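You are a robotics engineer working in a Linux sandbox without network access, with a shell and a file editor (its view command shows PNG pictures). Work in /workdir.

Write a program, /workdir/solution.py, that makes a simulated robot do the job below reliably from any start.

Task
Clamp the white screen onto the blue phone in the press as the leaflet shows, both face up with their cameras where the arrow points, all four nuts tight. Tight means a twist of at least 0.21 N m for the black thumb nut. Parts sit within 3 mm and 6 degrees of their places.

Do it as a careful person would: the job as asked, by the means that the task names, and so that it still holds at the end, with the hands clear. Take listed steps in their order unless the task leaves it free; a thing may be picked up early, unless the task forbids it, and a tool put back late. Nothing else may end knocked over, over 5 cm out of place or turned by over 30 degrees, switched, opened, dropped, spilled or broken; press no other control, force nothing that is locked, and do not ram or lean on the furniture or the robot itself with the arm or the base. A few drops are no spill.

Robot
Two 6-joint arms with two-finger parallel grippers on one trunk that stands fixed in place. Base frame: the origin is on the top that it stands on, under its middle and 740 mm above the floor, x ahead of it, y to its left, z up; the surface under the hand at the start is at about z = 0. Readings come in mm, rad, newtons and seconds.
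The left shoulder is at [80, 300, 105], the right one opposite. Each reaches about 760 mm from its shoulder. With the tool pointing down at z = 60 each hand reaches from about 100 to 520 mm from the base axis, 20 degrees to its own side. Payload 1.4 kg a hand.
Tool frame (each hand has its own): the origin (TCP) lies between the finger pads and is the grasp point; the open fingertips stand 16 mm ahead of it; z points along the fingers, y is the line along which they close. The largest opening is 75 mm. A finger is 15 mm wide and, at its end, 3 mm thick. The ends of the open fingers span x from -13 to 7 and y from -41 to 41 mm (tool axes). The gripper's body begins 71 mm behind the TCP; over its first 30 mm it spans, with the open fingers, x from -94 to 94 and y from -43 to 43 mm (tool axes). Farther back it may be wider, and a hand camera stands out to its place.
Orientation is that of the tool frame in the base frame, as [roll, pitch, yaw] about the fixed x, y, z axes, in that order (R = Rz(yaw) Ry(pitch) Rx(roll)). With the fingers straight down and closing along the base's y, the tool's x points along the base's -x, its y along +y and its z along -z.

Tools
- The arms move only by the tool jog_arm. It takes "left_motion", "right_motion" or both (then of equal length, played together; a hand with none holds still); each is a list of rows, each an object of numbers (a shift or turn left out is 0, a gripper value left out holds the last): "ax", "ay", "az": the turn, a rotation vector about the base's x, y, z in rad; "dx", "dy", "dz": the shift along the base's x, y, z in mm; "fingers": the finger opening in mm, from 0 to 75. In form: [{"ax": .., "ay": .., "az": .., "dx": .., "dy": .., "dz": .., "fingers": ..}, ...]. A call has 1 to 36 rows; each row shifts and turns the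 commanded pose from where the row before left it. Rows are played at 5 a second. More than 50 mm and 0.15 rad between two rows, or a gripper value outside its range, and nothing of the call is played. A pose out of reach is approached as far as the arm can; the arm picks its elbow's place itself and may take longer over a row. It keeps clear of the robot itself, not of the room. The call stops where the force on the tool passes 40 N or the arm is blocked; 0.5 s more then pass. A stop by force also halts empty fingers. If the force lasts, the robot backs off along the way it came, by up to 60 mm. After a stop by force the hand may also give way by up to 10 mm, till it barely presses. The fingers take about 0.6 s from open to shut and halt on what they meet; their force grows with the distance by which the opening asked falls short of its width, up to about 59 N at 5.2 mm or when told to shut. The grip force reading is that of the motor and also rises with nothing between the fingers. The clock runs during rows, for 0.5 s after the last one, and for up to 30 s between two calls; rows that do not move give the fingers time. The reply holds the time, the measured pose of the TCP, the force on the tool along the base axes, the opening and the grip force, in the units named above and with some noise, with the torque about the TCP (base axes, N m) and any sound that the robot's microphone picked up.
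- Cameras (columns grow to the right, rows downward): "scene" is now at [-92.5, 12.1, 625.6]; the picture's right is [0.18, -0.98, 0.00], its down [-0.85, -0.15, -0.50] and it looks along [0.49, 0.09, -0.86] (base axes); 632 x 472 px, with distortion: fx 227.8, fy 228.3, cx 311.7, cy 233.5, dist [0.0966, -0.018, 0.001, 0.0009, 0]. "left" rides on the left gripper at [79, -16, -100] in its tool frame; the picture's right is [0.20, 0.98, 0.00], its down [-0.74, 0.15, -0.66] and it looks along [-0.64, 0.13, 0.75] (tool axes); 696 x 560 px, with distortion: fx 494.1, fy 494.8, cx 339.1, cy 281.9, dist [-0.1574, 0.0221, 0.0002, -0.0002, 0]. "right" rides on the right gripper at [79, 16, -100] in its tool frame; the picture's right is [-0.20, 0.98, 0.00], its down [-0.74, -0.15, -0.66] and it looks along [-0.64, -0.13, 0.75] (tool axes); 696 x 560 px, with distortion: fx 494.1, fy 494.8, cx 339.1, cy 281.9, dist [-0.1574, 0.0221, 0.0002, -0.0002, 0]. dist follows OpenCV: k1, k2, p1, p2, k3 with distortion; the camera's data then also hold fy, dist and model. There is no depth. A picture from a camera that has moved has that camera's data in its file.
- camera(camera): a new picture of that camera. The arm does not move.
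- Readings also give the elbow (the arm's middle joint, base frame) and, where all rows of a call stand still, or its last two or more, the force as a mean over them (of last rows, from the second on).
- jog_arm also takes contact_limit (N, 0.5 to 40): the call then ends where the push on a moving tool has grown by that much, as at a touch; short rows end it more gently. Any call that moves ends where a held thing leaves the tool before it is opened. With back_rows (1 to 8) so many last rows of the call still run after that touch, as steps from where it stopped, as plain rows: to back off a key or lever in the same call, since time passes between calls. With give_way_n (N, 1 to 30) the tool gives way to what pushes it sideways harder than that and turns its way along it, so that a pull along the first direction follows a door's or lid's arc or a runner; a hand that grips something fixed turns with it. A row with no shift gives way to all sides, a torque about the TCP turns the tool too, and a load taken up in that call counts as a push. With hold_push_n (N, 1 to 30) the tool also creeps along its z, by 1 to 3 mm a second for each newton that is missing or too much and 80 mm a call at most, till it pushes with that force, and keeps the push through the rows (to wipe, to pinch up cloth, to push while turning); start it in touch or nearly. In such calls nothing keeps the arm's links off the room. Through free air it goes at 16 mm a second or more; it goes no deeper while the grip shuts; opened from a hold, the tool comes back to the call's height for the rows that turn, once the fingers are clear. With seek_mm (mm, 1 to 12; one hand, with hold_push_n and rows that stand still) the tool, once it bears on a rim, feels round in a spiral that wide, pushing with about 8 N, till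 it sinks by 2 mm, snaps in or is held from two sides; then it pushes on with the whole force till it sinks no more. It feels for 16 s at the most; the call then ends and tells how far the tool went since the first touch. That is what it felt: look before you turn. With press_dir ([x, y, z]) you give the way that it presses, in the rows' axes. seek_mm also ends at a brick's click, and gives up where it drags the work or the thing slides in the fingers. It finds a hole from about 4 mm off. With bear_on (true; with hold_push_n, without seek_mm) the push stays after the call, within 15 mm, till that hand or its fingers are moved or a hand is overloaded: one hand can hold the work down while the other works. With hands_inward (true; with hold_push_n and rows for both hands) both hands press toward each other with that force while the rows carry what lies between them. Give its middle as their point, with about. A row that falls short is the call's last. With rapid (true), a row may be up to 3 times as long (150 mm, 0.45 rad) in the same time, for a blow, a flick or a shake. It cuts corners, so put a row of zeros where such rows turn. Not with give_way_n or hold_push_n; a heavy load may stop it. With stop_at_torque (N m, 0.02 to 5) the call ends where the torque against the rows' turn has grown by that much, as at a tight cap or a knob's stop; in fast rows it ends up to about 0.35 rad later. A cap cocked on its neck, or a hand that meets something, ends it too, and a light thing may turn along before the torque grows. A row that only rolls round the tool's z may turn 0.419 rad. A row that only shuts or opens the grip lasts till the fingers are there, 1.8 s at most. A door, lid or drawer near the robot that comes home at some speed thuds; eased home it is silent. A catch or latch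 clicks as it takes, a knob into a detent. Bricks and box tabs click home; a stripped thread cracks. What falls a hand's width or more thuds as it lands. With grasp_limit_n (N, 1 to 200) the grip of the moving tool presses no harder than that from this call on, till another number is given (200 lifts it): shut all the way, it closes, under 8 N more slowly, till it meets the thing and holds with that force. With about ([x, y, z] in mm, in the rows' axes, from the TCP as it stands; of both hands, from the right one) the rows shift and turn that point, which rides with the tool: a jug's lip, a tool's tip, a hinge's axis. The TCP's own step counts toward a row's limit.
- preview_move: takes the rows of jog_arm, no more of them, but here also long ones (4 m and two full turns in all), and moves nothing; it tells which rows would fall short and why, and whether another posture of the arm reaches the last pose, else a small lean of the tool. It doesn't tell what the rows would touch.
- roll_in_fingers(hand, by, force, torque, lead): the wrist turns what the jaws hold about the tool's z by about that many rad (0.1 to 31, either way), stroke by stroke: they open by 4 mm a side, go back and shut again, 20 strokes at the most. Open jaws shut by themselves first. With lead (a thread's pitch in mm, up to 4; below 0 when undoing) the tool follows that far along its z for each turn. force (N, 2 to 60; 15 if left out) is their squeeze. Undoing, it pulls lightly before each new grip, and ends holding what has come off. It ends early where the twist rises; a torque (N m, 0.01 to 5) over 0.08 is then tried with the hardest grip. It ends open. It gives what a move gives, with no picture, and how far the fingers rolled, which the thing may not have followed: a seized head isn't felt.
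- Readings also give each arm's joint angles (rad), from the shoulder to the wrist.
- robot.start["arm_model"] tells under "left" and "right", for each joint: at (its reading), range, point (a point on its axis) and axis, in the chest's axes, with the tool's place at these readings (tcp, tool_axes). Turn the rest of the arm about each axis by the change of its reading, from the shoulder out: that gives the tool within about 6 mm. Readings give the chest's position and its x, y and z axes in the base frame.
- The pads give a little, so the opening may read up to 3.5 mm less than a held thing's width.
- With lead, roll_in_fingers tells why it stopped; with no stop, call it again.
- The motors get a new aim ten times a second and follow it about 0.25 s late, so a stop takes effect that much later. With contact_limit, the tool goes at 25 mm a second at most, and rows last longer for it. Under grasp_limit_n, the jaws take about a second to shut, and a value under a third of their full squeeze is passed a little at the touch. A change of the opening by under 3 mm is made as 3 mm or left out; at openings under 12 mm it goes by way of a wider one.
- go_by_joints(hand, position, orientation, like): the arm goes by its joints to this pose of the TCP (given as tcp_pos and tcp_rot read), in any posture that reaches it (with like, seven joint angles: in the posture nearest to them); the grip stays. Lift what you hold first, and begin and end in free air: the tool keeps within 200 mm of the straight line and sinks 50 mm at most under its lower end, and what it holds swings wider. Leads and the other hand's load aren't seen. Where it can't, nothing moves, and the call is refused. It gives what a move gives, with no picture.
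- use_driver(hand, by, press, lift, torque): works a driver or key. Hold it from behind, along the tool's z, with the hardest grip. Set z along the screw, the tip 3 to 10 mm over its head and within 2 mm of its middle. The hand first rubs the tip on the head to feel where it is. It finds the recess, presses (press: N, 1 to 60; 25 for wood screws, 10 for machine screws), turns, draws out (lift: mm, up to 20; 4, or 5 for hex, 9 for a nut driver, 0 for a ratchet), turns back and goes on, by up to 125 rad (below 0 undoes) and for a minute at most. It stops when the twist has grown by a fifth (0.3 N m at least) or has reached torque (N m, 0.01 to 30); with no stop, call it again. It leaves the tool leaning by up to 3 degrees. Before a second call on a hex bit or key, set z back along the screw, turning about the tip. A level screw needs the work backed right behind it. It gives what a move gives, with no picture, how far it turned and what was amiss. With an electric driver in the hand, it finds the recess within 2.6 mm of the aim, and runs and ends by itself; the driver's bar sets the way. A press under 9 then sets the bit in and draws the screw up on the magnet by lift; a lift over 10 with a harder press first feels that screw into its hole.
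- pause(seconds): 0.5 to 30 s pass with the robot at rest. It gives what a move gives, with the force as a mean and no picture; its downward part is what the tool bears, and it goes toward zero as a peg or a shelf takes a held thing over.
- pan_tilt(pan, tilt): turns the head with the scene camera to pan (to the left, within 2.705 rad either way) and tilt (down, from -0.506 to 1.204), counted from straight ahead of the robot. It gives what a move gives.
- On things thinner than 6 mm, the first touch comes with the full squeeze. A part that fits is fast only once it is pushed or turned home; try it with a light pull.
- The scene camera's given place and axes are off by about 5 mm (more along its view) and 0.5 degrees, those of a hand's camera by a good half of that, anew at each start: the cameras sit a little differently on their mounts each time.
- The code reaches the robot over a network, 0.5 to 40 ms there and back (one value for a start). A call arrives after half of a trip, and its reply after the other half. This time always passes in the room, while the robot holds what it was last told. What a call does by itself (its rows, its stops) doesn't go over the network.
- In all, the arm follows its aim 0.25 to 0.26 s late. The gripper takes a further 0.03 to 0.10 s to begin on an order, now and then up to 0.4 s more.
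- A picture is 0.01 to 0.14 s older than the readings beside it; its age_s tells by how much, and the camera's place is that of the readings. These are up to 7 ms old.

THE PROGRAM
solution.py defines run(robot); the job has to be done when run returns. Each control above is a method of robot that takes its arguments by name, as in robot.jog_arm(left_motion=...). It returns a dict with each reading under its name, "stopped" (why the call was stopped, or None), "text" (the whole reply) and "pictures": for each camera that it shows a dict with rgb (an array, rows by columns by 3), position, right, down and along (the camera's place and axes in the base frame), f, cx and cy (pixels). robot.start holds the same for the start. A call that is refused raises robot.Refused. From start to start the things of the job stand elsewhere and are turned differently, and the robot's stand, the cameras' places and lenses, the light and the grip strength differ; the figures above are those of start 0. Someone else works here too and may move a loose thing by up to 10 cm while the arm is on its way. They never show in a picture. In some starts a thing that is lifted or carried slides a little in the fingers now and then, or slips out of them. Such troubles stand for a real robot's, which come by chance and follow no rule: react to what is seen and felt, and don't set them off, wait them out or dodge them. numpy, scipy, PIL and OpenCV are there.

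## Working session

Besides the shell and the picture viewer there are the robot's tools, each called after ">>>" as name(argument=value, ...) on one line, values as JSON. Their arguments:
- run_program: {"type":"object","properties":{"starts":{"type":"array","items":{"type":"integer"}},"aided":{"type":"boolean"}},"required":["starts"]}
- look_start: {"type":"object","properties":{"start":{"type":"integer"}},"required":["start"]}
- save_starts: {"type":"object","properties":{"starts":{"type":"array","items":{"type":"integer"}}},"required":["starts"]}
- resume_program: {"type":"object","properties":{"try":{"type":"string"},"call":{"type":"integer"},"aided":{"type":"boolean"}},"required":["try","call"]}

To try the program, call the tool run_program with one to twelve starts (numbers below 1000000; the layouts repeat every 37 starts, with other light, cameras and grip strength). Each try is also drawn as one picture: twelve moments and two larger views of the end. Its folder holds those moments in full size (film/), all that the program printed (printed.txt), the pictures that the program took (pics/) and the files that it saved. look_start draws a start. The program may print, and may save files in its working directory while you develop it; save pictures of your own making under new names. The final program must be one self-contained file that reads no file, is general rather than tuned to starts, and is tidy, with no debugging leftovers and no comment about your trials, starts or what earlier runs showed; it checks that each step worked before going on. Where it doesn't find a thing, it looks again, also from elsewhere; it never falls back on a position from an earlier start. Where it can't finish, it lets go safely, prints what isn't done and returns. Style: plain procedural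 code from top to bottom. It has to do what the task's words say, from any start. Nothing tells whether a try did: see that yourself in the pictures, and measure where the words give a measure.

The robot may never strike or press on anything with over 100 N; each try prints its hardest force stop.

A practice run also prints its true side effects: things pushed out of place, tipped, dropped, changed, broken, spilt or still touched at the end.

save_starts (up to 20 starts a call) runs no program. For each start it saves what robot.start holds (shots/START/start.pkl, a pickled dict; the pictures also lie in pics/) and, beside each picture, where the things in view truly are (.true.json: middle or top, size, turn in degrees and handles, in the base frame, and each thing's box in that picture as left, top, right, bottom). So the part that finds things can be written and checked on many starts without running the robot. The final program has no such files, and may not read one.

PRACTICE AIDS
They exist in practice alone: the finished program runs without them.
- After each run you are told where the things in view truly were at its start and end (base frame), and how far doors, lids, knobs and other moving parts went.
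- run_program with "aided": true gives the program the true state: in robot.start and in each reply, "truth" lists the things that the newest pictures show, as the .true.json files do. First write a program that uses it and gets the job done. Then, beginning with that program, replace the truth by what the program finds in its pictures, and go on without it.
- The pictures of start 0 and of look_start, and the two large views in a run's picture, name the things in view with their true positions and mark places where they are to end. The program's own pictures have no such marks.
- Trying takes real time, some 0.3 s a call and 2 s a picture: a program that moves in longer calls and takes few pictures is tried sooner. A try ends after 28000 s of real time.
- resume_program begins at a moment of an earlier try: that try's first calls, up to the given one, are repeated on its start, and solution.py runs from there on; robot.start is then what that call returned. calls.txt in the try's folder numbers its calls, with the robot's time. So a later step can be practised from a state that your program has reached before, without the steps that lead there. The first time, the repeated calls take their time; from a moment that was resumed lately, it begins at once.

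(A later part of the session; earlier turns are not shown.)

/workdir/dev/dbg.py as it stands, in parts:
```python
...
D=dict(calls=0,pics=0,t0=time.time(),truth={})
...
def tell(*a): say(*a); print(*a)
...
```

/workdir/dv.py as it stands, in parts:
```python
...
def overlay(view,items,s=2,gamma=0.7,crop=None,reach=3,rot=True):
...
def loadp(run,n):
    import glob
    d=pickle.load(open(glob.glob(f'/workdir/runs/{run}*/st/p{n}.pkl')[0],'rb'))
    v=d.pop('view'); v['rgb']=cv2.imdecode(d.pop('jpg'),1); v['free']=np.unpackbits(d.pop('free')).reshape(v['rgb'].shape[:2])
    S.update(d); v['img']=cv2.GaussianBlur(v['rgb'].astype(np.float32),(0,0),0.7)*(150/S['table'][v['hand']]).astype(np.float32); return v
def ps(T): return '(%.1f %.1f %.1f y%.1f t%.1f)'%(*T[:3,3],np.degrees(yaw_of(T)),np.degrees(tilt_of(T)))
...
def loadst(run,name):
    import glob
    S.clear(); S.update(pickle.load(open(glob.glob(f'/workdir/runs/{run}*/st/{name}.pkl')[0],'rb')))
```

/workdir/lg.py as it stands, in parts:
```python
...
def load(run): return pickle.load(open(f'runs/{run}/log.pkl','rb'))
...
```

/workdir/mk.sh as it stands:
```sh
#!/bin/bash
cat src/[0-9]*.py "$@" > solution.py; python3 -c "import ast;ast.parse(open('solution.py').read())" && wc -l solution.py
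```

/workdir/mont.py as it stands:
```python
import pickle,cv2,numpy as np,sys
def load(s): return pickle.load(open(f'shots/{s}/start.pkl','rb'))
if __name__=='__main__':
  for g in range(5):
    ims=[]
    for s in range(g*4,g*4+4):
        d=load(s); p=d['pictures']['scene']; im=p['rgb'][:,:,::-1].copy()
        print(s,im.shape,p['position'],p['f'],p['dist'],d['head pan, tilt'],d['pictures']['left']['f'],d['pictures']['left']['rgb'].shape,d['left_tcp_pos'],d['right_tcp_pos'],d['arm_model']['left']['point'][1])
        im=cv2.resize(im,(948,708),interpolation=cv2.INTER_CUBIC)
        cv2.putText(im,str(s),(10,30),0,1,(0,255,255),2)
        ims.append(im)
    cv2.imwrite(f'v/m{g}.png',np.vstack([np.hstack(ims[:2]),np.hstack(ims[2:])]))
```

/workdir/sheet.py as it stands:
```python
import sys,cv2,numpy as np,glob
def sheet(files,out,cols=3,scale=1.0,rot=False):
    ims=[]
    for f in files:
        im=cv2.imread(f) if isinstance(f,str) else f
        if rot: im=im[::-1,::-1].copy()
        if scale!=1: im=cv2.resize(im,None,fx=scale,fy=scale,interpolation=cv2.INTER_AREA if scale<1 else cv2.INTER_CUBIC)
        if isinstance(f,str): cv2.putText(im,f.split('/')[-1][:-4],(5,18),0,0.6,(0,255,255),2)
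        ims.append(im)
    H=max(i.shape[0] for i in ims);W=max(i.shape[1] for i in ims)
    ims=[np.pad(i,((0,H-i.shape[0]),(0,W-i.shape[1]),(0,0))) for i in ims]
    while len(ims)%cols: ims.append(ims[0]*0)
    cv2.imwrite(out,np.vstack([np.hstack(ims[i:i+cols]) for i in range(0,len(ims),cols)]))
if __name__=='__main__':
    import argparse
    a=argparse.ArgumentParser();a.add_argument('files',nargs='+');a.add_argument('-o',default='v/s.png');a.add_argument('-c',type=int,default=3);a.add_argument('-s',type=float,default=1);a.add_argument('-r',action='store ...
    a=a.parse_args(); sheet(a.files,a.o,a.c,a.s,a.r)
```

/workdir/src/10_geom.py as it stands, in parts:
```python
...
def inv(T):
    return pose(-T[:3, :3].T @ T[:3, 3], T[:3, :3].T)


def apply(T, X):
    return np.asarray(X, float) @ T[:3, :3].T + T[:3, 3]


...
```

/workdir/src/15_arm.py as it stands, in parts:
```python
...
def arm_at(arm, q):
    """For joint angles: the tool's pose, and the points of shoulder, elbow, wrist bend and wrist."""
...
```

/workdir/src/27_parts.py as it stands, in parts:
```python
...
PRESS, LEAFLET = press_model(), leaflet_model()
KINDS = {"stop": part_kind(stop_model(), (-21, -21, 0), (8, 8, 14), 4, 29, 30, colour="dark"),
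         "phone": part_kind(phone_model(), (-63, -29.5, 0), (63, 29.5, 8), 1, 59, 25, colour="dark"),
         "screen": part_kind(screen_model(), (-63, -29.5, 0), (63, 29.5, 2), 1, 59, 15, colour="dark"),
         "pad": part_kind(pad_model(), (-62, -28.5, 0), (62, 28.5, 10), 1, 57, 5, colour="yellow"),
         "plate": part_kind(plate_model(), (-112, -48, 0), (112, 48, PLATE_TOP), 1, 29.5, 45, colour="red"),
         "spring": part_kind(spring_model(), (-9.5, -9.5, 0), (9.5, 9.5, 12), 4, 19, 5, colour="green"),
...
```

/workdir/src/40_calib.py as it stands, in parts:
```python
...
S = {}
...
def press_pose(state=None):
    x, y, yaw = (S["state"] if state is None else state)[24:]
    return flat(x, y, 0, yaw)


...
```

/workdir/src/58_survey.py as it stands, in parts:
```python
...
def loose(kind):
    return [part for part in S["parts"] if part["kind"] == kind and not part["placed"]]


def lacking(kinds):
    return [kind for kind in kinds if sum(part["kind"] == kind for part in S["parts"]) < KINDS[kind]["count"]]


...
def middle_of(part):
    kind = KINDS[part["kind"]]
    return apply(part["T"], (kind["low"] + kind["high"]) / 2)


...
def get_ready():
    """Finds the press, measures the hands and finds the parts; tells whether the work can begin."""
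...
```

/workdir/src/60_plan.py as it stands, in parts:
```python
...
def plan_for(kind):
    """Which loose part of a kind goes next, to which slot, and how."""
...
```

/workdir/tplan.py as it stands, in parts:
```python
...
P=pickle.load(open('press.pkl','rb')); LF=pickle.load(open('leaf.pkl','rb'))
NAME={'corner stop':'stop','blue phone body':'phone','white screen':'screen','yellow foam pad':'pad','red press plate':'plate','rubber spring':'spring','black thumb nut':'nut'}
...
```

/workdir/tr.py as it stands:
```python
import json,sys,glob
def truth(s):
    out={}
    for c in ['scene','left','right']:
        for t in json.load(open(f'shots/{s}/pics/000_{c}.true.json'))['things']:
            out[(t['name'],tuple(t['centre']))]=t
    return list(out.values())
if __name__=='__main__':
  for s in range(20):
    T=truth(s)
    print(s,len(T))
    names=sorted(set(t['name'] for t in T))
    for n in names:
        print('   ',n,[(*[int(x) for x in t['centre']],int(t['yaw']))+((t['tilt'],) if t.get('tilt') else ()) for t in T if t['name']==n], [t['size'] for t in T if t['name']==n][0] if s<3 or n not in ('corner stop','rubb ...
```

```bash
cd /workdir; sed -n 176,180p runs/017_start4/log.txt | cut -c1-200; cat > t35.py <<'E'
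from dv import *
ims=[]
for r,n in (('017_start0',20),('017_start0',23),('017_start3',22),('017_start4',20)):
    v=loadp(r,n); ims.append(overlay(v,[(LEAFLET,S['leaflet'])],1))
sheet(ims,'v/s.png',2)
loadst('017_start3','phone'); a=S['arm']['left']; print(a)
for e in (0.1,0.2,0.3,0.38,0.5):
    T,p=arm_at(a,np.array([0,1.0,e,1,1.57,0])); print(e,np.linalg.norm(p[2]-p[0]))
E
python t35.py
```

```text
[202 p60] PLAN pad left slot 0 cost 3.9 seat [-14.0, 0.0, 3.14, 0.39, 0.0] gap 73 at (10.2 162.3 -0.7 y126.0 t0.4)
[202 p60] TRAVEL FAILED left (10.0 162.7 63.8 y126.0 t157.7)
[202 p60] TAKE False gap 66.4 grip 0.1
[202 p60] PLAN pad left slot 0 cost 3.9 seat [-14.0, 0.0, 3.14, 0.39, 0.0] gap 73 at (10.2 162.3 -0.7 y126.0 t0.4)
[202 p60] TRAVEL FAILED left (10.0 162.7 63.8 y126.0 t157.7)
{'limits': array([[-2.58,  3.02],
       [-1.54,  2.06],
       [ 0.03,  3.05],
       [-1.54,  1.54],
       [ 0.03,  3.11],
       [-2.06,  2.06]]), 'side': np.float64(1.0), 'wrist': array([ -43.93,    0.01, -166.29]), 'shoulder': (array([ 60., 300., 105.]), np.float64(20.000247498499235)), 'lengths': array([264.01, 252.26,  74.  ]), 'bend': array([ 0.  , -0.24,  0.  ])}
0.1 515.003330313404
0.2 516.1662550310007
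0.3 516.0397016951543
0.38 515.0101392409724
0.5 511.9226553913769
```

View /workdir/v/s.png

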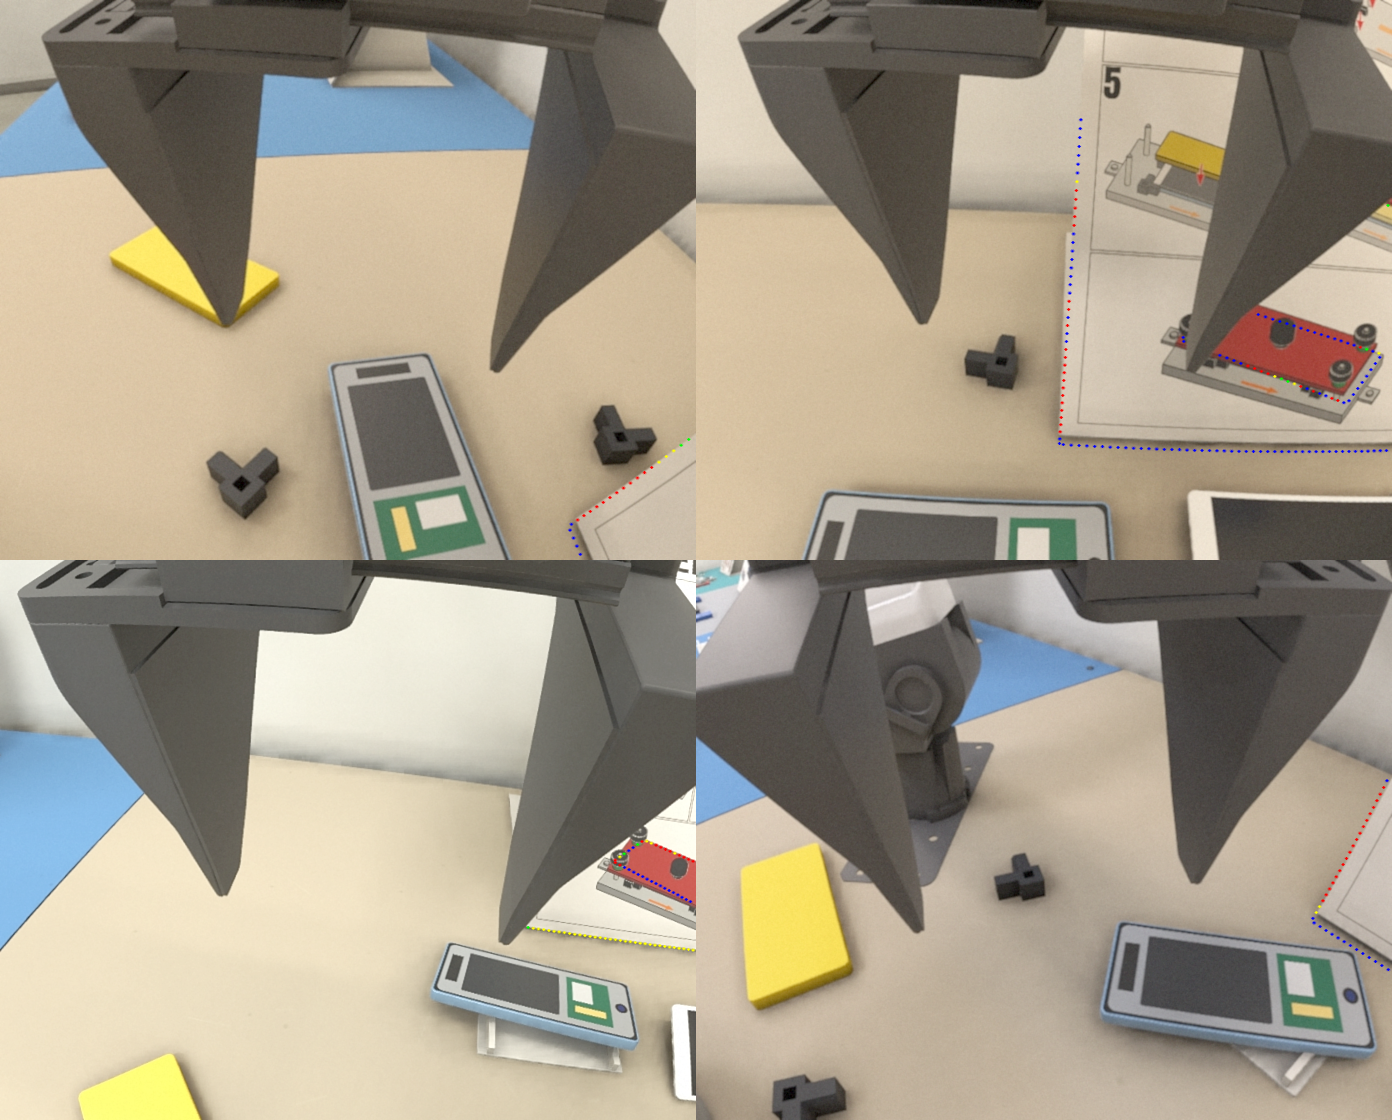

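```bash
cd /workdir; cat > dev/e7.py <<'E'
def do_job():
    ok=get_ready(); tell('ready',ok,lacking(KINDS),'real %d'%(time.time()-D['t0'])); return 'survey only'
E
./mk.sh dev/dbg.py dev/e7.py; python - <<'E'
from tr import truth
print(sorted(set(t['name'] for s in range(37) for t in truth(s))))
E
df -h /workdir | tail -1
```

```text
1963 solution.py
['black thumb nut', 'blue phone body', 'corner stop', 'leaflet', 'red press plate', 'rubber spring', 'white screen', 'yellow foam pad']
/dev/vda        252G  3.5G   78G   5% /
```

>>> run_program(starts=[5,7,9,11,14,15,19,20,25,27,32,33])

```text
start 5: the program ran to its end; ended at 100 s after 51 calls; force stops 0; side effects: none; picture: runs/018_start5/film.png
truly, at the start (base frame, mm): corner stop middle [365.0, 415.0, 7.0], turned 63.0 degrees; corner stop middle [581.0, 378.0, 7.0], turned 172.0 degrees; corner stop middle [189.0, 466.0, 7.0], turned -78.0 degrees; corner stop middle [178.0, 80.0, 7.0], turned 79.0 degrees; blue phone body middle [459.0, 336.0, 14.0], turned -82.0 degrees; white screen middle [459.0, 180.0, 12.0], turned -88.0 degrees; yellow foam pad middle [516.0, 488.0, 5.0], turned -48.0 degrees; red press plate middle [540.0, -232.0, 17.0], turned 99.0 degrees; rubber spring middle [322.0, -187.0, 6.0], turned -29.0 degrees; rubber spring middle [145.0, -182.0, 6.0], turned -80.0 degrees; rubber spring middle [244.0, 85.0, 6.0], turned -130.0 degrees; rubber spring middle [398.0, -34.0, 6.0], turned 90.0 degrees; black thumb nut middle [268.0, -102.0, 7.0], turned 115.0 degrees; black thumb nut middle [160.0, 20.0, 7.0], turned 171.0 degrees; black thumb nut middle [468.0, 52.0, 7.0], turned 52.0 degrees; black thumb nut middle [348.0, -81.0, 7.0], turned -28.0 degrees
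truly, at the end (base frame, mm): corner stop middle [365.0, 415.0, 7.0], turned 63.0 degrees; corner stop middle [581.0, 378.0, 7.0], turned 172.0 degrees; corner stop middle [189.0, 466.0, 7.0], turned -78.0 degrees; corner stop middle [178.0, 80.0, 7.0], turned 79.0 degrees; blue phone body middle [459.0, 336.0, 14.0], turned -82.0 degrees; white screen middle [459.0, 180.0, 12.0], turned -88.0 degrees; yellow foam pad middle [516.0, 488.0, 5.0], turned -48.0 degrees; red press plate middle [540.0, -232.0, 17.0], turned 99.0 degrees; rubber spring middle [322.0, -187.0, 6.0], turned -29.0 degrees; rubber spring middle [145.0, -182.0, 6.0], turned -80.0 degrees; rubber spring middle [244.0, 85.0, 6.0], turned -130.0 degrees; rubber spring middle [398.0, -34.0, 6.0], turned 90.0 degrees; black thumb nut middle [268.0, -102.0, 7.0], turned 115.0 degrees; black thumb nut middle [160.0, 20.0, 7.0], turned 171.0 degrees; black thumb nut middle [468.0, 52.0, 7.0], turned 52.0 degrees; black thumb nut middle [348.0, -81.0, 7.0], turned -28.0 degrees
ready True [] real 98
Not done: survey only

start 7: the program ran to its end; ended at 89 s after 47 calls; force stops 0; side effects: none; picture: runs/018_start7/film.png
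truly, at the start (base frame, mm): corner stop middle [244.0, 64.0, 7.0], turned 8.0 degrees; corner stop middle [333.0, 367.0, 7.0], turned 138.0 degrees; corner stop middle [105.0, 134.0, 7.0], turned 70.0 degrees; blue phone body middle [415.0, 333.0, 15.0], turned -93.0 degrees; white screen middle [421.0, 165.0, 10.0], turned -85.0 degrees; yellow foam pad middle [399.0, 507.0, 5.0], turned -54.0 degrees; red press plate middle [358.0, -260.0, 17.0], turned 99.0 degrees; rubber spring middle [356.0, -79.0, 6.0], turned -62.0 degrees; rubber spring middle [192.0, -160.0, 6.0], turned 134.0 degrees; rubber spring middle [248.0, 135.0, 6.0], turned -161.0 degrees; rubber spring middle [208.0, -286.0, 6.0], turned -150.0 degrees; black thumb nut middle [484.0, 46.0, 7.0], turned 101.0 degrees; black thumb nut middle [281.0, -46.0, 7.0], turned 81.0 degrees; black thumb nut middle [221.0, 2.0, 7.0], turned 99.0 degrees; black thumb nut middle [426.0, 13.0, 7.0], turned -132.0 degrees; leaflet middle [620.0, 212.0, 133.0], turned -90.0 degrees
truly, at the end (base frame, mm): corner stop middle [244.0, 64.0, 7.0], turned 8.0 degrees; corner stop middle [333.0, 367.0, 7.0], turned 138.0 degrees; corner stop middle [187.0, 371.0, 7.0], turned -150.0 degrees; corner stop middle [105.0, 134.0, 7.0], turned 70.0 degrees; blue phone body middle [415.0, 333.0, 15.0], turned -93.0 degrees; white screen middle [421.0, 165.0, 10.0], turned -85.0 degrees; yellow foam pad middle [399.0, 507.0, 5.0], turned -54.0 degrees; red press plate middle [358.0, -260.0, 17.0], turned 99.0 degrees; rubber spring middle [356.0, -79.0, 6.0], turned -62.0 degrees; rubber spring middle [192.0, -160.0, 6.0], turned 134.0 degrees; rubber spring middle [248.0, 135.0, 6.0], turned -161.0 degrees;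 rubber spring middle [208.0, -286.0, 6.0], turned -150.0 degrees; black thumb nut middle [484.0, 46.0, 7.0], turned 101.0 degrees; black thumb nut middle [281.0, -46.0, 7.0], turned 81.0 degrees; black thumb nut middle [221.0, 2.0, 7.0], turned 99.0 degrees; black thumb nut middle [426.0, 13.0, 7.0], turned -132.0 degrees
ready True [] real 101
Not done: survey only

start 9: the program ran to its end; ended at 107 s after 52 calls; force stops 0; side effects: none; picture: runs/018_start9/film.png
truly, at the start (base frame, mm): corner stop middle [229.0, 378.0, 7.0], turned -46.0 degrees; corner stop middle [163.0, 24.0, 7.0], turned 176.0 degrees; corner stop middle [243.0, 108.0, 7.0], turned 14.0 degrees; corner stop middle [195.0, 198.0, 7.0], turned 32.0 degrees; blue phone body middle [459.0, 149.0, 14.0], turned -104.0 degrees; white screen middle [419.0, -46.0, 9.0], turned -87.0 degrees; yellow foam pad middle [347.0, 171.0, 5.0], turned 96.0 degrees; red press plate middle [442.0, -383.0, 17.0], turned -14.0 degrees; rubber spring middle [191.0, -506.0, 6.0], turned 81.0 degrees; rubber spring middle [307.0, -282.0, 6.0], turned -175.0 degrees; rubber spring middle [200.0, -154.0, 6.0], turned 151.0 degrees; rubber spring middle [244.0, -310.0, 6.0], turned -71.0 degrees; black thumb nut middle [369.0, -498.0, 7.0], turned -86.0 degrees; black thumb nut middle [250.0, -44.0, 7.0], turned -47.0 degrees; leaflet middle [618.0, -32.0, 133.0], turned -90.0 degrees
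truly, at the end (base frame, mm): corner stop middle [229.0, 378.0, 7.0], turned -46.0 degrees; corner stop middle [163.0, 24.0, 7.0], turned 176.0 degrees; corner stop middle [243.0, 108.0, 7.0], turned 14.0 degrees; corner stop middle [195.0, 198.0, 7.0], turned 32.0 degrees; blue phone body middle [459.0, 149.0, 14.0], turned -104.0 degrees; white screen middle [419.0, -46.0, 9.0], turned -87.0 degrees; yellow foam pad middle [347.0, 171.0, 5.0], turned 96.0 degrees; red press plate middle [442.0, -383.0, 17.0], turned -14.0 degrees; rubber spring middle [191.0, -506.0, 6.0], turned 81.0 degrees; rubber spring middle [307.0, -282.0, 6.0], turned -175.0 degrees; rubber spring middle [200.0, -154.0, 6.0], turned 151.0 degrees; rubber spring middle [244.0, -310.0, 6.0], turned -71.0 degrees; black thumb nut middle [369.0, -498.0, 7.0], turned -86.0 degrees; black thumb nut middle [249.0, -437.0, 7.0], turned 172.0 degrees; black thumb nut middle [250.0, -44.0, 7.0], turned -47.0 degrees; black thumb nut middle [178.0, -396.0, 7.0], turned -140.0 degrees
ready True [] real 100
Not done: survey only

start 11: the program ran to its end; ended at 90 s after 47 calls; force stops 0; side effects: none; picture: runs/018_start11/film.png
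truly, at the start (base frame, mm): corner stop middle [231.0, 79.0, 7.0], turned -98.0 degrees; corner stop middle [212.0, 494.0, 7.0], turned 32.0 degrees; blue phone body middle [427.0, 342.0, 15.0], turned -94.0 degrees; white screen middle [427.0, 72.0, 1.0], turned -86.0 degrees; yellow foam pad middle [437.0, 418.0, 5.0], turned 178.0 degrees; red press plate middle [437.0, -177.0, 17.0], turned -87.0 degrees; rubber spring middle [245.0, -144.0, 6.0], turned -137.0 degrees; rubber spring middle [326.0, -112.0, 6.0], turned 31.0 degrees; rubber spring middle [192.0, -7.0, 6.0], turned -179.0 degrees; rubber spring middle [165.0, -84.0, 6.0], turned 107.0 degrees; black thumb nut middle [334.0, -231.0, 7.0], turned -118.0 degrees; black thumb nut middle [249.0, 28.0, 7.0], turned -4.0 degrees; black thumb nut middle [90.0, -119.0, 7.0], turned -85.0 degrees; black thumb nut middle [262.0, -255.0, 7.0], turned -161.0 degrees; leaflet middle [616.0, 89.0, 133.0], turned -90.0 degrees
truly, at the end (base frame, mm): corner stop middle [310.0, 502.0, 7.0], turned -13.0 degrees; corner stop middle [231.0, 79.0, 7.0], turned -98.0 degrees; corner stop middle [169.0, 351.0, 7.0], turned -116.0 degrees; corner stop middle [212.0, 494.0, 7.0], turned 32.0 degrees; blue phone body middle [427.0, 342.0, 15.0], turned -94.0 degrees; white screen middle [427.0, 72.0, 1.0], turned -86.0 degrees; yellow foam pad middle [437.0, 418.0, 5.0], turned 178.0 degrees; red press plate middle [437.0, -177.0, 17.0], turned -87.0 degrees; rubber spring middle [245.0, -144.0, 6.0], turned -137.0 degrees; rubber spring middle [326.0, -112.0, 6.0], turned 31.0 degrees; rubber spring middle [192.0, -7.0, 6.0], turned -179.0 degrees; rubber spring middle [165.0, -84.0, 6.0], turned 107.0 degrees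; black thumb nut middle [334.0, -231.0, 7.0], turned -118.0 degrees; black thumb nut middle [249.0, 28.0, 7.0], turned -4.0 degrees; black thumb nut middle [90.0, -119.0, 7.0], turned -85.0 degrees; black thumb nut middle [262.0, -255.0, 7.0], turned -161.0 degrees
ready True [] real 80
Not done: survey only

start 14: the program ran to its end; ended at 79 s after 40 calls; force stops 0; side effects: none; picture: runs/018_start14/film.png
truly, at the start (base frame, mm): corner stop middle [12.0, 190.0, 7.0], turned -126.0 degrees; corner stop middle [128.0, 70.0, 7.0], turned -26.0 degrees; corner stop middle [295.0, -209.0, 7.0], turned 107.0 degrees; corner stop middle [190.0, -42.0, 7.0], turned 162.0 degrees; blue phone body middle [279.0, 104.0, 15.0], turned -49.0 degrees; white screen middle [401.0, 23.0, 12.0], turned -45.0 degrees; yellow foam pad middle [175.0, 196.0, 5.0], turned 57.0 degrees; red press plate middle [720.0, -244.0, 17.0], turned 37.0 degrees; rubber spring middle [561.0, -313.0, 6.0], turned -59.0 degrees; rubber spring middle [478.0, -261.0, 6.0], turned 55.0 degrees; rubber spring middle [599.0, -206.0, 6.0], turned 138.0 degrees; rubber spring middle [250.0, -284.0, 6.0], turned -37.0 degrees; black thumb nut middle [527.0, -71.0, 7.0], turned -150.0 degrees; black thumb nut middle [308.0, -334.0, 7.0], turned 53.0 degrees; black thumb nut middle [357.0, -451.0, 7.0], turned 107.0 degrees; black thumb nut middle [519.0, -414.0, 7.0], turned 66.0 degrees
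truly, at the end (base frame, mm): corner stop middle [12.0, 190.0, 7.0], turned -126.0 degrees; corner stop middle [128.0, 70.0, 7.0], turned -26.0 degrees; corner stop middle [295.0, -209.0, 7.0], turned 107.0 degrees; corner stop middle [190.0, -42.0, 7.0], turned 162.0 degrees; blue phone body middle [279.0, 104.0, 15.0], turned -49.0 degrees; white screen middle [401.0, 23.0, 12.0], turned -45.0 degrees; yellow foam pad middle [175.0, 196.0, 5.0], turned 57.0 degrees; red press plate middle [720.0, -244.0, 17.0], turned 37.0 degrees; rubber spring middle [561.0, -313.0, 6.0], turned -59.0 degrees; rubber spring middle [478.0, -261.0, 6.0], turned 55.0 degrees; rubber spring middle [599.0, -206.0, 6.0], turned 138.0 degrees; rubber spring middle [250.0, -284.0, 6.0], turned -37.0 degrees; black thumb nut middle [527.0, -71.0, 7.0], turned -150.0 degrees; black thumb nut middle [308.0, -334.0, 7.0], turned 53.0 degrees; black thumb nut middle [357.0, -451.0, 7.0], turned 107.0 degrees; black thumb nut middle [519.0, -414.0, 7.0], turned 66.0 degrees
ready True [] real 91
Not done: survey only

start 15: the program ran to its end; ended at 119 s after 57 calls; force stops 0; side effects: none; picture: runs/018_start15/film.png
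truly, at the start (base frame, mm): corner stop middle [285.0, 265.0, 7.0], turned -110.0 degrees; corner stop middle [310.0, 335.0, 7.0], turned -11.0 degrees; corner stop middle [168.0, 248.0, 7.0], turned 57.0 degrees; corner stop middle [97.0, 153.0, 7.0], turned -57.0 degrees; blue phone body middle [438.0, 142.0, 15.0], turned -100.0 degrees; white screen middle [422.0, -9.0, 10.0], turned -86.0 degrees; yellow foam pad middle [325.0, 150.0, 5.0], turned -74.0 degrees; red press plate middle [424.0, -375.0, 17.0], turned -80.0 degrees; rubber spring middle [167.0, -187.0, 6.0], turned -138.0 degrees; rubber spring middle [220.0, 49.0, 6.0], turned 7.0 degrees; rubber spring middle [175.0, -130.0, 6.0], turned 6.0 degrees; rubber spring middle [471.0, -204.0, 6.0], turned 99.0 degrees; black thumb nut middle [257.0, -334.0, 7.0], turned -36.0 degrees; black thumb nut middle [218.0, -266.0, 7.0], turned -68.0 degrees; black thumb nut middle [239.0, -103.0, 7.0], turned -108.0 degrees; black thumb nut middle [194.0, -512.0, 7.0], turned 68.0 degrees
truly, at the end (base frame, mm): corner stop middle [285.0, 265.0, 7.0], turned -110.0 degrees; corner stop middle [310.0, 335.0, 7.0], turned -11.0 degrees; corner stop middle [168.0, 248.0, 7.0], turned 57.0 degrees; corner stop middle [97.0, 153.0, 7.0], turned -57.0 degrees; blue phone body middle [438.0, 142.0, 15.0], turned -100.0 degrees; white screen middle [422.0, -9.0, 10.0], turned -86.0 degrees; yellow foam pad middle [325.0, 150.0, 5.0], turned -74.0 degrees; red press plate middle [424.0, -375.0, 17.0], turned -80.0 degrees; rubber spring middle [167.0, -187.0, 6.0], turned -138.0 degrees; rubber spring middle [220.0, 49.0, 6.0], turned 7.0 degrees; rubber spring middle [175.0, -130.0, 6.0], turned 6.0 degrees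; rubber spring middle [471.0, -204.0, 6.0], turned 99.0 degrees; black thumb nut middle [257.0, -334.0, 7.0], turned -36.0 degrees; black thumb nut middle [218.0, -266.0, 7.0], turned -68.0 degrees; black thumb nut middle [239.0, -103.0, 7.0], turned -108.0 degrees; black thumb nut middle [194.0, -512.0, 7.0], turned 68.0 degrees
ready True [] real 107
Not done: survey only

start 19: the program ran to its end; ended at 93 s after 46 calls; force stops 0; side effects: none; picture: runs/018_start19/film.png
truly, at the start (base frame, mm): corner stop middle [213.0, 47.0, 7.0], turned 167.0 degrees; corner stop middle [28.0, 92.0, 7.0], turned 20.0 degrees; corner stop middle [469.0, -76.0, 7.0], turned -66.0 degrees; corner stop middle [132.0, -130.0, 7.0], turned -83.0 degrees; blue phone body middle [265.0, 98.0, 13.0], turned -37.0 degrees; white screen middle [394.0, 1.0, 12.0], turned -51.0 degrees; yellow foam pad middle [167.0, 169.0, 5.0], turned 42.0 degrees; red press plate middle [632.0, -234.0, 17.0], turned -45.0 degrees; rubber spring middle [497.0, -125.0, 6.0], turned -144.0 degrees; rubber spring middle [493.0, -381.0, 6.0], turned 48.0 degrees; rubber spring middle [201.0, -60.0, 6.0], turned -133.0 degrees; black thumb nut middle [586.0, -389.0, 7.0], turned 65.0 degrees; black thumb nut middle [708.0, -402.0, 7.0], turned 32.0 degrees; black thumb nut middle [345.0, -204.0, 7.0], turned -35.0 degrees; black thumb nut middle [395.0, -356.0, 7.0], turned 98.0 degrees; leaflet middle [567.0, 76.0, 133.0], turned -44.0 degrees
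truly, at the end (base frame, mm): corner stop middle [213.0, 47.0, 7.0], turned 167.0 degrees; corner stop middle [28.0, 92.0, 7.0], turned 20.0 degrees; corner stop middle [469.0, -76.0, 7.0], turned -66.0 degrees; corner stop middle [132.0, -130.0, 7.0], turned -83.0 degrees; blue phone body middle [265.0, 98.0, 13.0], turned -37.0 degrees; white screen middle [394.0, 1.0, 12.0], turned -51.0 degrees; yellow foam pad middle [167.0, 169.0, 5.0], turned 42.0 degrees; red press plate middle [632.0, -234.0, 17.0], turned -45.0 degrees; rubber spring middle [497.0, -125.0, 6.0], turned -144.0 degrees; rubber spring middle [493.0, -381.0, 6.0], turned 48.0 degrees; rubber spring middle [201.0, -60.0, 6.0], turned -133.0 degrees; rubber spring middle [380.0, -529.0, 6.0], turned -80.0 degrees; black thumb nut middle [586.0, -389.0, 7.0], turned 65.0 degrees; black thumb nut middle [708.0, -402.0, 7.0], turned 32.0 degrees; black thumb nut middle [345.0, -204.0, 7.0], turned -35.0 degrees; black thumb nut middle [395.0, -356.0, 7.0], turned 98.0 degrees
ready True [] real 94
Not done: survey only

start 20: the program ran to its end; ended at 63 s after 36 calls; force stops 0; side effects: none; picture: runs/018_start20/film.png
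truly, at the start (base frame, mm): corner stop middle [184.0, -62.0, 7.0], turned -62.0 degrees; corner stop middle [155.0, 38.0, 7.0], turned 53.0 degrees; corner stop middle [252.0, -115.0, 7.0], turned -86.0 degrees; corner stop middle [191.0, 78.0, 7.0], turned -81.0 degrees; blue phone body middle [273.0, 136.0, 15.0], turned -46.0 degrees; white screen middle [381.0, 2.0, 10.0], turned -47.0 degrees; yellow foam pad middle [114.0, 159.0, 5.0], turned -128.0 degrees; red press plate middle [600.0, -309.0, 17.0], turned 146.0 degrees; rubber spring middle [210.0, -181.0, 6.0], turned 133.0 degrees; rubber spring middle [675.0, -133.0, 6.0], turned -80.0 degrees; rubber spring middle [391.0, -349.0, 6.0], turned -144.0 degrees; rubber spring middle [320.0, -198.0, 6.0], turned 61.0 degrees; black thumb nut middle [521.0, -476.0, 7.0], turned -7.0 degrees; black thumb nut middle [249.0, -213.0, 7.0], turned -66.0 degrees; black thumb nut middle [506.0, -107.0, 7.0], turned 31.0 degrees; black thumb nut middle [374.0, -245.0, 7.0], turned -176.0 degrees
truly, at the end (base frame, mm): corner stop middle [184.0, -62.0, 7.0], turned -62.0 degrees; corner stop middle [155.0, 38.0, 7.0], turned 53.0 degrees; corner stop middle [252.0, -115.0, 7.0], turned -86.0 degrees; corner stop middle [191.0, 78.0, 7.0], turned -81.0 degrees; blue phone body middle [273.0, 136.0, 15.0], turned -46.0 degrees; white screen middle [381.0, 2.0, 10.0], turned -47.0 degrees; yellow foam pad middle [114.0, 159.0, 5.0], turned -128.0 degrees; red press plate middle [600.0, -309.0, 17.0], turned 146.0 degrees; rubber spring middle [210.0, -181.0, 6.0], turned 133.0 degrees; rubber spring middle [675.0, -133.0, 6.0], turned -80.0 degrees; rubber spring middle [391.0, -349.0, 6.0], turned -144.0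 degrees; rubber spring middle [320.0, -198.0, 6.0], turned 61.0 degrees; black thumb nut middle [521.0, -476.0, 7.0], turned -7.0 degrees; black thumb nut middle [249.0, -213.0, 7.0], turned -66.0 degrees; black thumb nut middle [506.0, -107.0, 7.0], turned 31.0 degrees; black thumb nut middle [374.0, -245.0, 7.0], turned -176.0 degrees
ready True [] real 52
Not done: survey only

start 25: the program ran to its end; ended at 155 s after 69 calls; force stops 0; side effects: none; picture: runs/018_start25/film.png
truly, at the start (base frame, mm): corner stop middle [196.0, -101.0, 7.0], turned -47.0 degrees; corner stop middle [389.0, 268.0, 7.0], turned -66.0 degrees; corner stop middle [80.0, 169.0, 7.0], turned -177.0 degrees; corner stop middle [216.0, 72.0, 7.0], turned 85.0 degrees; blue phone body middle [306.0, 143.0, 4.0], turned -78.0 degrees; white screen middle [426.0, 7.0, 11.0], turned -101.0 degrees; yellow foam pad middle [392.0, 403.0, 5.0], turned -156.0 degrees; red press plate middle [447.0, -337.0, 17.0], turned -90.0 degrees; rubber spring middle [399.0, -171.0, 6.0], turned -139.0 degrees; rubber spring middle [124.0, -223.0, 6.0], turned 27.0 degrees; rubber spring middle [233.0, -542.0, 6.0], turned -52.0 degrees; black thumb nut middle [397.0, -485.0, 7.0], turned -62.0 degrees; black thumb nut middle [419.0, -114.0, 7.0], turned 108.0 degrees; black thumb nut middle [230.0, -253.0, 7.0], turned 66.0 degrees; black thumb nut middle [180.0, -473.0, 7.0], turned -74.0 degrees; leaflet middle [621.0, -78.0, 133.0], turned -91.0 degrees
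truly, at the end (base frame, mm): corner stop middle [196.0, -101.0, 7.0], turned -47.0 degrees; corner stop middle [389.0, 268.0, 7.0], turned -66.0 degrees; corner stop middle [80.0, 169.0, 7.0], turned -177.0 degrees; corner stop middle [216.0, 72.0, 7.0], turned 85.0 degrees; blue phone body middle [306.0, 143.0, 4.0], turned -78.0 degrees; white screen middle [426.0, 7.0, 11.0], turned -101.0 degrees; yellow foam pad middle [392.0, 403.0, 5.0], turned -156.0 degrees; red press plate middle [447.0, -337.0, 17.0], turned -90.0 degrees; rubber spring middle [399.0, -171.0, 6.0], turned -139.0 degrees; rubber spring middle [124.0, -223.0, 6.0], turned 27.0 degrees; rubber spring middle [233.0, -542.0, 6.0], turned -52.0 degrees; rubber spring middle [423.0, -562.0, 6.0], turned 78.0 degrees; black thumb nut middle [397.0, -485.0, 7.0], turned -62.0 degrees; black thumb nut middle [419.0, -114.0, 7.0], turned 108.0 degrees; black thumb nut middle [230.0, -253.0, 7.0], turned 66.0 degrees; black thumb nut middle [180.0, -473.0, 7.0], turned -74.0 degrees
ready True [] real 119
Not done: survey only

start 27: the program ran to its end; ended at 116 s after 55 calls; force stops 0; side effects: none; picture: runs/018_start27/film.png
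truly, at the start (base frame, mm): corner stop middle [331.0, 219.0, 7.0], turned 146.0 degrees; corner stop middle [241.0, 58.0, 7.0], turned -167.0 degrees; corner stop middle [85.0, 52.0, 7.0], turned -94.0 degrees; corner stop middle [218.0, 195.0, 7.0], turned 148.0 degrees; blue phone body middle [444.0, 129.0, 15.0], turned -93.0 degrees; white screen middle [429.0, -37.0, 12.0], turned -100.0 degrees; yellow foam pad middle [281.0, 366.0, 5.0], turned -76.0 degrees; red press plate middle [561.0, -406.0, 17.0], turned 18.0 degrees; rubber spring middle [427.0, -200.0, 6.0], turned -63.0 degrees; rubber spring middle [253.0, -403.0, 6.0], turned 106.0 degrees; rubber spring middle [379.0, -259.0, 6.0], turned 10.0 degrees; black thumb nut middle [342.0, -343.0, 7.0], turned 1.0 degrees; black thumb nut middle [221.0, -12.0, 7.0], turned -32.0 degrees; black thumb nut middle [309.0, -285.0, 7.0], turned 154.0 degrees; black thumb nut middle [225.0, -133.0, 7.0], turned 156.0 degrees; leaflet middle [604.0, 29.0, 133.0], turned -92.0 degrees
truly, at the end (base frame, mm): corner stop middle [331.0, 219.0, 7.0], turned 146.0 degrees; corner stop middle [241.0, 58.0, 7.0], turned -167.0 degrees; corner stop middle [85.0, 52.0, 7.0], turned -94.0 degrees; corner stop middle [218.0, 195.0, 7.0], turned 148.0 degrees; blue phone body middle [444.0, 129.0, 15.0], turned -93.0 degrees; white screen middle [429.0, -37.0, 12.0], turned -100.0 degrees; yellow foam pad middle [281.0, 366.0, 5.0], turned -76.0 degrees; red press plate middle [561.0, -406.0, 17.0], turned 18.0 degrees; rubber spring middle [427.0, -200.0, 6.0], turned -63.0 degrees; rubber spring middle [284.0, -447.0, 6.0], turned 136.0 degrees; rubber spring middle [253.0, -403.0, 6.0], turned 106.0 degrees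; rubber spring middle [379.0, -259.0, 6.0], turned 10.0 degrees; black thumb nut middle [342.0, -343.0, 7.0], turned 1.0 degrees; black thumb nut middle [221.0, -12.0, 7.0], turned -32.0 degrees; black thumb nut middle [309.0, -285.0, 7.0], turned 154.0 degrees; black thumb nut middle [225.0, -133.0, 7.0], turned 156.0 degrees
ready True [] real 115
Not done: survey only

start 32: the program ran to its end; ended at 77 s after 38 calls; force stops 0; side effects: none; picture: runs/018_start32/film.png
truly, at the start (base frame, mm): corner stop middle [145.0, -115.0, 7.0], turned -54.0 degrees; corner stop middle [338.0, 133.0, 7.0], turned -77.0 degrees; corner stop middle [217.0, 102.0, 7.0], turned -84.0 degrees; corner stop middle [250.0, 288.0, 7.0], turned 96.0 degrees; blue phone body middle [437.0, 127.0, 15.0], turned -87.0 degrees; white screen middle [450.0, -17.0, 12.0], turned -90.0 degrees; yellow foam pad middle [482.0, 280.0, 5.0], turned -78.0 degrees; red press plate middle [526.0, -446.0, 17.0], turned 92.0 degrees; rubber spring middle [398.0, -110.0, 6.0], turned -152.0 degrees; rubber spring middle [210.0, -200.0, 6.0], turned -26.0 degrees; rubber spring middle [411.0, -203.0, 6.0], turned -128.0 degrees; rubber spring middle [366.0, -207.0, 6.0], turned -58.0 degrees; black thumb nut middle [155.0, -48.0, 7.0], turned 11.0 degrees; black thumb nut middle [250.0, -76.0, 7.0], turned -161.0 degrees; black thumb nut middle [323.0, -411.0, 7.0], turned 114.0 degrees; black thumb nut middle [221.0, -143.0, 7.0], turned 43.0 degrees
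truly, at the end (base frame, mm): corner stop middle [145.0, -115.0, 7.0], turned -54.0 degrees; corner stop middle [338.0, 133.0, 7.0], turned -77.0 degrees; corner stop middle [217.0, 102.0, 7.0], turned -84.0 degrees; corner stop middle [250.0, 288.0, 7.0], turned 96.0 degrees; blue phone body middle [437.0, 127.0, 15.0], turned -87.0 degrees; white screen middle [450.0, -17.0, 12.0], turned -90.0 degrees; yellow foam pad middle [482.0, 280.0, 5.0], turned -78.0 degrees; red press plate middle [526.0, -446.0, 17.0], turned 92.0 degrees; rubber spring middle [398.0, -110.0, 6.0], turned -152.0 degrees; rubber spring middle [210.0, -200.0, 6.0], turned -26.0 degrees; rubber spring middle [411.0, -203.0, 6.0], turned -128.0 degrees; rubber spring middle [366.0, -207.0, 6.0], turned -58.0 degrees; black thumb nut middle [155.0, -48.0, 7.0], turned 11.0 degrees; black thumb nut middle [250.0, -76.0, 7.0], turned -161.0 degrees; black thumb nut middle [323.0, -411.0, 7.0], turned 114.0 degrees; black thumb nut middle [221.0, -143.0, 7.0], turned 43.0 degrees
ready True [] real 87
Not done: survey only

start 33: the program ran to its end; ended at 135 s after 62 calls; force stops 0; side effects: none; picture: runs/018_start33/film.png
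truly, at the start (base frame, mm): corner stop middle [239.0, 233.0, 7.0], turned 104.0 degrees; corner stop middle [497.0, 524.0, 7.0], turned -56.0 degrees; corner stop middle [223.0, 331.0, 7.0], turned -30.0 degrees; corner stop middle [283.0, 320.0, 7.0], turned -27.0 degrees; blue phone body middle [393.0, 386.0, 10.0], turned -122.0 degrees; white screen middle [432.0, 194.0, 12.0], turned -90.0 degrees; yellow foam pad middle [172.0, 456.0, 5.0], turned 146.0 degrees; red press plate middle [425.0, -147.0, 17.0], turned -90.0 degrees; rubber spring middle [637.0, -112.0, 6.0], turned -133.0 degrees; rubber spring middle [208.0, 33.0, 6.0], turned -78.0 degrees; rubber spring middle [341.0, -373.0, 6.0], turned -91.0 degrees; rubber spring middle [156.0, -123.0, 6.0], turned 141.0 degrees; black thumb nut middle [437.0, 92.0, 7.0], turned 97.0 degrees; black thumb nut middle [408.0, 0.0, 7.0], turned 1.0 degrees; black thumb nut middle [228.0, -178.0, 7.0], turned 0.0 degrees; black thumb nut middle [324.0, -248.0, 7.0], turned -171.0 degrees
truly, at the end (base frame, mm): corner stop middle [239.0, 233.0, 7.0], turned 104.0 degrees; corner stop middle [497.0, 524.0, 7.0], turned -56.0 degrees; corner stop middle [223.0, 331.0, 7.0], turned -30.0 degrees; corner stop middle [283.0, 320.0, 7.0], turned -27.0 degrees; blue phone body middle [393.0, 386.0, 10.0], turned -122.0 degrees; white screen middle [432.0, 194.0, 12.0], turned -90.0 degrees; yellow foam pad middle [172.0, 456.0, 5.0], turned 146.0 degrees; red press plate middle [425.0, -147.0, 17.0], turned -90.0 degrees; rubber spring middle [637.0, -112.0, 6.0], turned -133.0 degrees; rubber spring middle [208.0, 33.0, 6.0], turned -78.0 degrees; rubber spring middle [341.0, -373.0, 6.0], turned -91.0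 degrees; rubber spring middle [156.0, -123.0, 6.0], turned 141.0 degrees; black thumb nut middle [437.0, 92.0, 7.0], turned 97.0 degrees; black thumb nut middle [408.0, 0.0, 7.0], turned 1.0 degrees; black thumb nut middle [228.0, -178.0, 7.0], turned 0.0 degrees; black thumb nut middle [324.0, -248.0, 7.0], turned -171.0 degrees
ready True [] real 129
Not done: survey only
```

```bash
cd /workdir; cat > tp.py <<'E'
from dv import *
from tr import truth
from tplan import NAME
def runof(s): return {0:'017',3:'017',4:'017',12:'017',6:'016'}.get(s,'018')+'_start%d/'%s
def real(s,name='ready'):
    S.clear(); S.update(pickle.load(open('/workdir/runs/%sst/%s.pkl'%(runof(s),name),'rb'))); S['parked']=dict(left=True,right=True)
def sim(s):
    real(s); out=[]
    for k in KINDS:
        o=[]
        for n in range(9):
            if not loose(k): break
            p=plan_for(k)
            if p is None: o.append('FAIL%s'%[q['T'][:2,3].round().tolist() for q in loose(k)]); [q.update(placed=True,slot=9) for q in loose(k)]; break
            o.append('%s%s%.0f'%(p['hand'][0],'~' if p['slot'] is None else '',p['cost'])+('/%.1f'%p['seat'][3] if abs(p['seat'][3])>0.3 else '')+('r%.1f'%p['seat'][4] if abs(p['seat'][4])>0.01 else ''))
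            p['part'].update(T=p['goal'],placed=p['slot'] is not None,slot=p['slot'])
        out.append(k[:3]+':'+','.join(o))
    return ' '.join(out)
ALL=[0,3,4,5,7,9,11,12,14,15,19,20,25,27,32,33]
if __name__=='__main__':
    for s in list(map(int,sys.argv[1:])) or ALL:
        t=time.time(); print(s,sim(s),'%.0fs'%(time.time()-t),flush=True)
E
cat > t35.py <<'E'
from tp import *
for s in ALL:
    real(s); e=[]
    for t in truth(s):
        if t['name'] in NAME:
            k=NAME[t['name']]; e.append(min((middle_of(p)-t['centre']+(0,0,14*(k=='plate')) for p in loose(k)),key=np.linalg.norm))
    e=np.array(e); P=inv(press_pose()); lf=[t for t in truth(s) if t['name']=='leaflet']
    print(s,'err mean',e.mean(0).round(1),'max',np.abs(e).max(0).round(1),'leaf',ps(P@S['leaflet']),'true',apply(P,lf[0]['centre']).round(1) if lf else '', 'scr',ps(P@loose('screen')[0]['T']),'%.2f'%loose('screen')[0]['T'][2,1])
E
python t35.py; timeout 550 python tp.py
```

```text
0 err mean [ 0.   0.1 -1.4] max [2.9 2.3 2.2] leaf (22.1 270.3 0.0 y-1.8 t0.0) true  scr (-73.6 115.4 9.2 y-4.4 t0.3) -0.00
3 err mean [-0.3  0.6 -1.3] max [2.7 3.  3.2] leaf (-21.3 298.1 0.0 y0.2 t0.0) true  scr (-80.9 103.6 8.8 y-0.6 t18.7) 0.32
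4 err mean [ 0.9 -2.  -1.7] max [4.8 4.2 3.2] leaf (-20.3 288.2 0.0 y0.4 t0.0) true  scr (-64.2 137.3 9.6 y-2.3 t0.3) -0.00
5 err mean [ 1.   1.5 -1.6] max [3.  3.3 3.3] leaf (-1.9 287.5 0.0 y0.4 t0.0) true  scr (-56.3 135.2 9.7 y1.5 t0.4) -0.01
7 err mean [ 0.9  1.2 -1.7] max [2.1 3.3 3.6] leaf (-95.4 282.4 0.0 y1.4 t0.0) true [-89.5 293.6 133. ] scr (-43.1 96.5 7.6 y5.5 t14.4) 0.25
9 err mean [ 0.4  0.6 -1.1] max [1.6 3.  2.9] leaf (-46.5 288.3 0.0 y0.1 t0.0) true [-45.9 292.  133. ] scr (-32.5 94.9 7.9 y3.3 t16.3) 0.28
11 err mean [-1.4 -0.8 -0.3] max [15.2  5.5  7.5] leaf (46.2 283.7 0.0 y-2.6 t0.0) true [ 32.6 291.2 133. ] scr (55.3 87.2 7.5 y0.4 t7.5) 0.12
12 err mean [ 0.2 -0.6 -0.9] max [1.6 2.3 2.2] leaf (-8.0 286.7 0.0 y2.0 t0.0) true [ -1.  293.5 133. ] scr (-65.3 103.3 8.5 y0.2 t19.5) 0.33
14 err mean [ 2.   1.8 -2.1] max [10.1  5.6  4.7] leaf (-15.1 284.6 0.0 y1.0 t0.0) true  scr (-58.9 125.2 10.2 y-0.1 t0.3) -0.01
15 err mean [ 0.1  1.  -1.3] max [3.7 2.4 3.1] leaf (-83.8 268.4 0.0 y1.8 t0.0) true  scr (-68.9 97.7 7.4 y3.8 t15.1) 0.26
19 err mean [ 1.7  1.6 -1.8] max [4.  8.  3.3] leaf (7.1 272.1 0.0 y1.9 t0.0) true [ 18.3 277.6 133. ] scr (-50.1 105.2 9.8 y-6.3 t16.8) 0.29
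20 err mean [ 1.4 -1.1 -1.2] max [5.2 2.2 2.4] leaf (-40.5 275.3 0.0 y-2.4 t0.0) true  scr (-60.0 97.1 7.7 y-1.4 t16.2) 0.28
25 err mean [ 0.  -0.1 -1.4] max [3.5 3.5 3.6] leaf (0.7 289.8 0.0 y-0.7 t0.0) true [  0.8 295.9 133. ] scr (-84.2 102.0 9.1 y-10.8 t13.8) 0.23
27 err mean [ 0.5  0.4 -1.4] max [5.4 3.3 5.4] leaf (-112.5 268.5 0.0 y-1.4 t0.0) true [-105.7  278.6  133. ] scr (-41.7 109.2 5.7 y-10.8 t17.3) 0.30
32 err mean [ 1.4  0.2 -2. ] max [6.8 5.8 4.8] leaf (-18.9 286.6 0.0 y0.7 t0.0) true  scr (-61.1 125.3 10.5 y0.2 t0.3) -0.00
33 err mean [ 0.5  0.7 -0.8] max [3.  3.  2.5] leaf (-15.3 275.9 0.0 y-3.9 t0.0) true  scr (-71.5 107.4 9.8 y0.3 t0.5) -0.01
0 sto:l2,l2,l2,FAIL[[552.0, 246.0]] pho:l2 scr:l3 pad:l2 pla:r1 spr:l1,r2,r2,r2/0.4 nut:r1,r1,l1,l2/0.4 5s
3 sto:r1,r2,l2,r2 pho:FAIL[[457.0, 205.0]] scr:r5/0.4r0.1 pad:l2 pla:r1 spr:r1,r1,r2,r2 nut:r0,r0,l1,l1 5s
4 sto:r3,r3,r4/0.5,l6/0.6 pho:l3/0.4 scr:l5/0.4 pad:l4/0.4 pla:r2/0.5 spr:r2,r2,r2,r2/0.4 nut:r1,l1,r1,r1 4s
5 sto:l2,l2,l2,FAIL[[576.0, 373.0]] pho:FAIL[[460.0, 336.0]] scr:l2 pad:l4/0.4 pla:r2/0.4 spr:l2,r2,l2,r2 nut:l1,r1,l1,l1 6s
7 sto:l2,l2,l2,l4/0.5 pho:l3 scr:FAIL[[423.0, 167.0]] pad:l1 pla:r2/0.4 spr:r2,l2,r2,l3/0.4 nut:l1,l1,l1,r4/0.4 5s
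9 sto:r2,l2,l2,l3/0.5 pho:r6/0.8r-0.2 scr:FAIL[[421.0, -45.0]] pad:l1 pla:r1 spr:r2,r2,r2,r2 nut:r1,r1,r1,l2 5s
11 sto:l2,l2,l2,l3 pho:l2 scr:FAIL[[412.0, 66.0]] pad:l1 pla:r2/0.4 spr:l1,l1,r2,r2 nut:l0,r1,r1,l2/0.4 6s
12 sto:r2,l2,l2,r3 pho:l2r0.2 scr:l8r0.1 pad:l2 pla:r1 spr:r2,r2,r2,l3 nut:r1,r1,r1,r1 4s
14 sto:r2,r2,r2,FAIL[[14.0, 178.0]] pho:l3/0.4 scr:l4/0.4 pad:r3/0.5 pla:r6/0.8 spr:r2,r2,r2,r3/0.4 nut:r0,r1,r1,r2/0.4 4s
15 sto:l2,r2/0.4,l4,l5/-0.4 pho:r4/0.5 scr:FAIL[[423.0, -9.0]] pad:l2/0.4 pla:r1 spr:r1,r2,r2,r3/0.5 nut:r0,r0,r1,r1 5s
19 sto:r2,r2,r2,r3 pho:r2r0.2 scr:r6r0.1 pad:r2/0.4 pla:r2/0.5 spr:r1,r2,r2,r2 nut:r0,r2/0.4,r2/0.5,r4/0.8 4s
20 sto:r1,r2,r2,r10/0.5 pho:r3 scr:FAIL[[382.0, 3.0]] pad:l3/0.4 pla:r2/0.4 spr:r1,r1,r2,r4/0.7 nut:r0,r1,r1,r1 6s
25 sto:r2,l2,l3/0.4,l4 pho:l3/0.4 scr:l7/0.4r0.1 pad:l2/0.4 pla:r1 spr:r2,r2,r2,r3 nut:r1,r1,r1,r1 4s
27 sto:l2,l2/0.4,r2/0.4,r3 pho:l3 scr:r5r0.1 pad:l2 pla:r2/0.4 spr:r1,r2,r2,r2 nut:r0,r0,l1,r1 4s
32 sto:r2,l2,r2,l2/0.4 pho:l3 scr:r3 pad:l2 pla:r1 spr:r2,r2,r2,r5 nut:r0,r0,l0,l2 5s
33 sto:l2,l2,l2,l3 pho:l3r0.2 scr:l3 pad:l1 pla:r2/0.4 spr:l1,l2,r2,FAIL[[637.0, -113.0]] nut:l1,r1,l1,r1 5s
```

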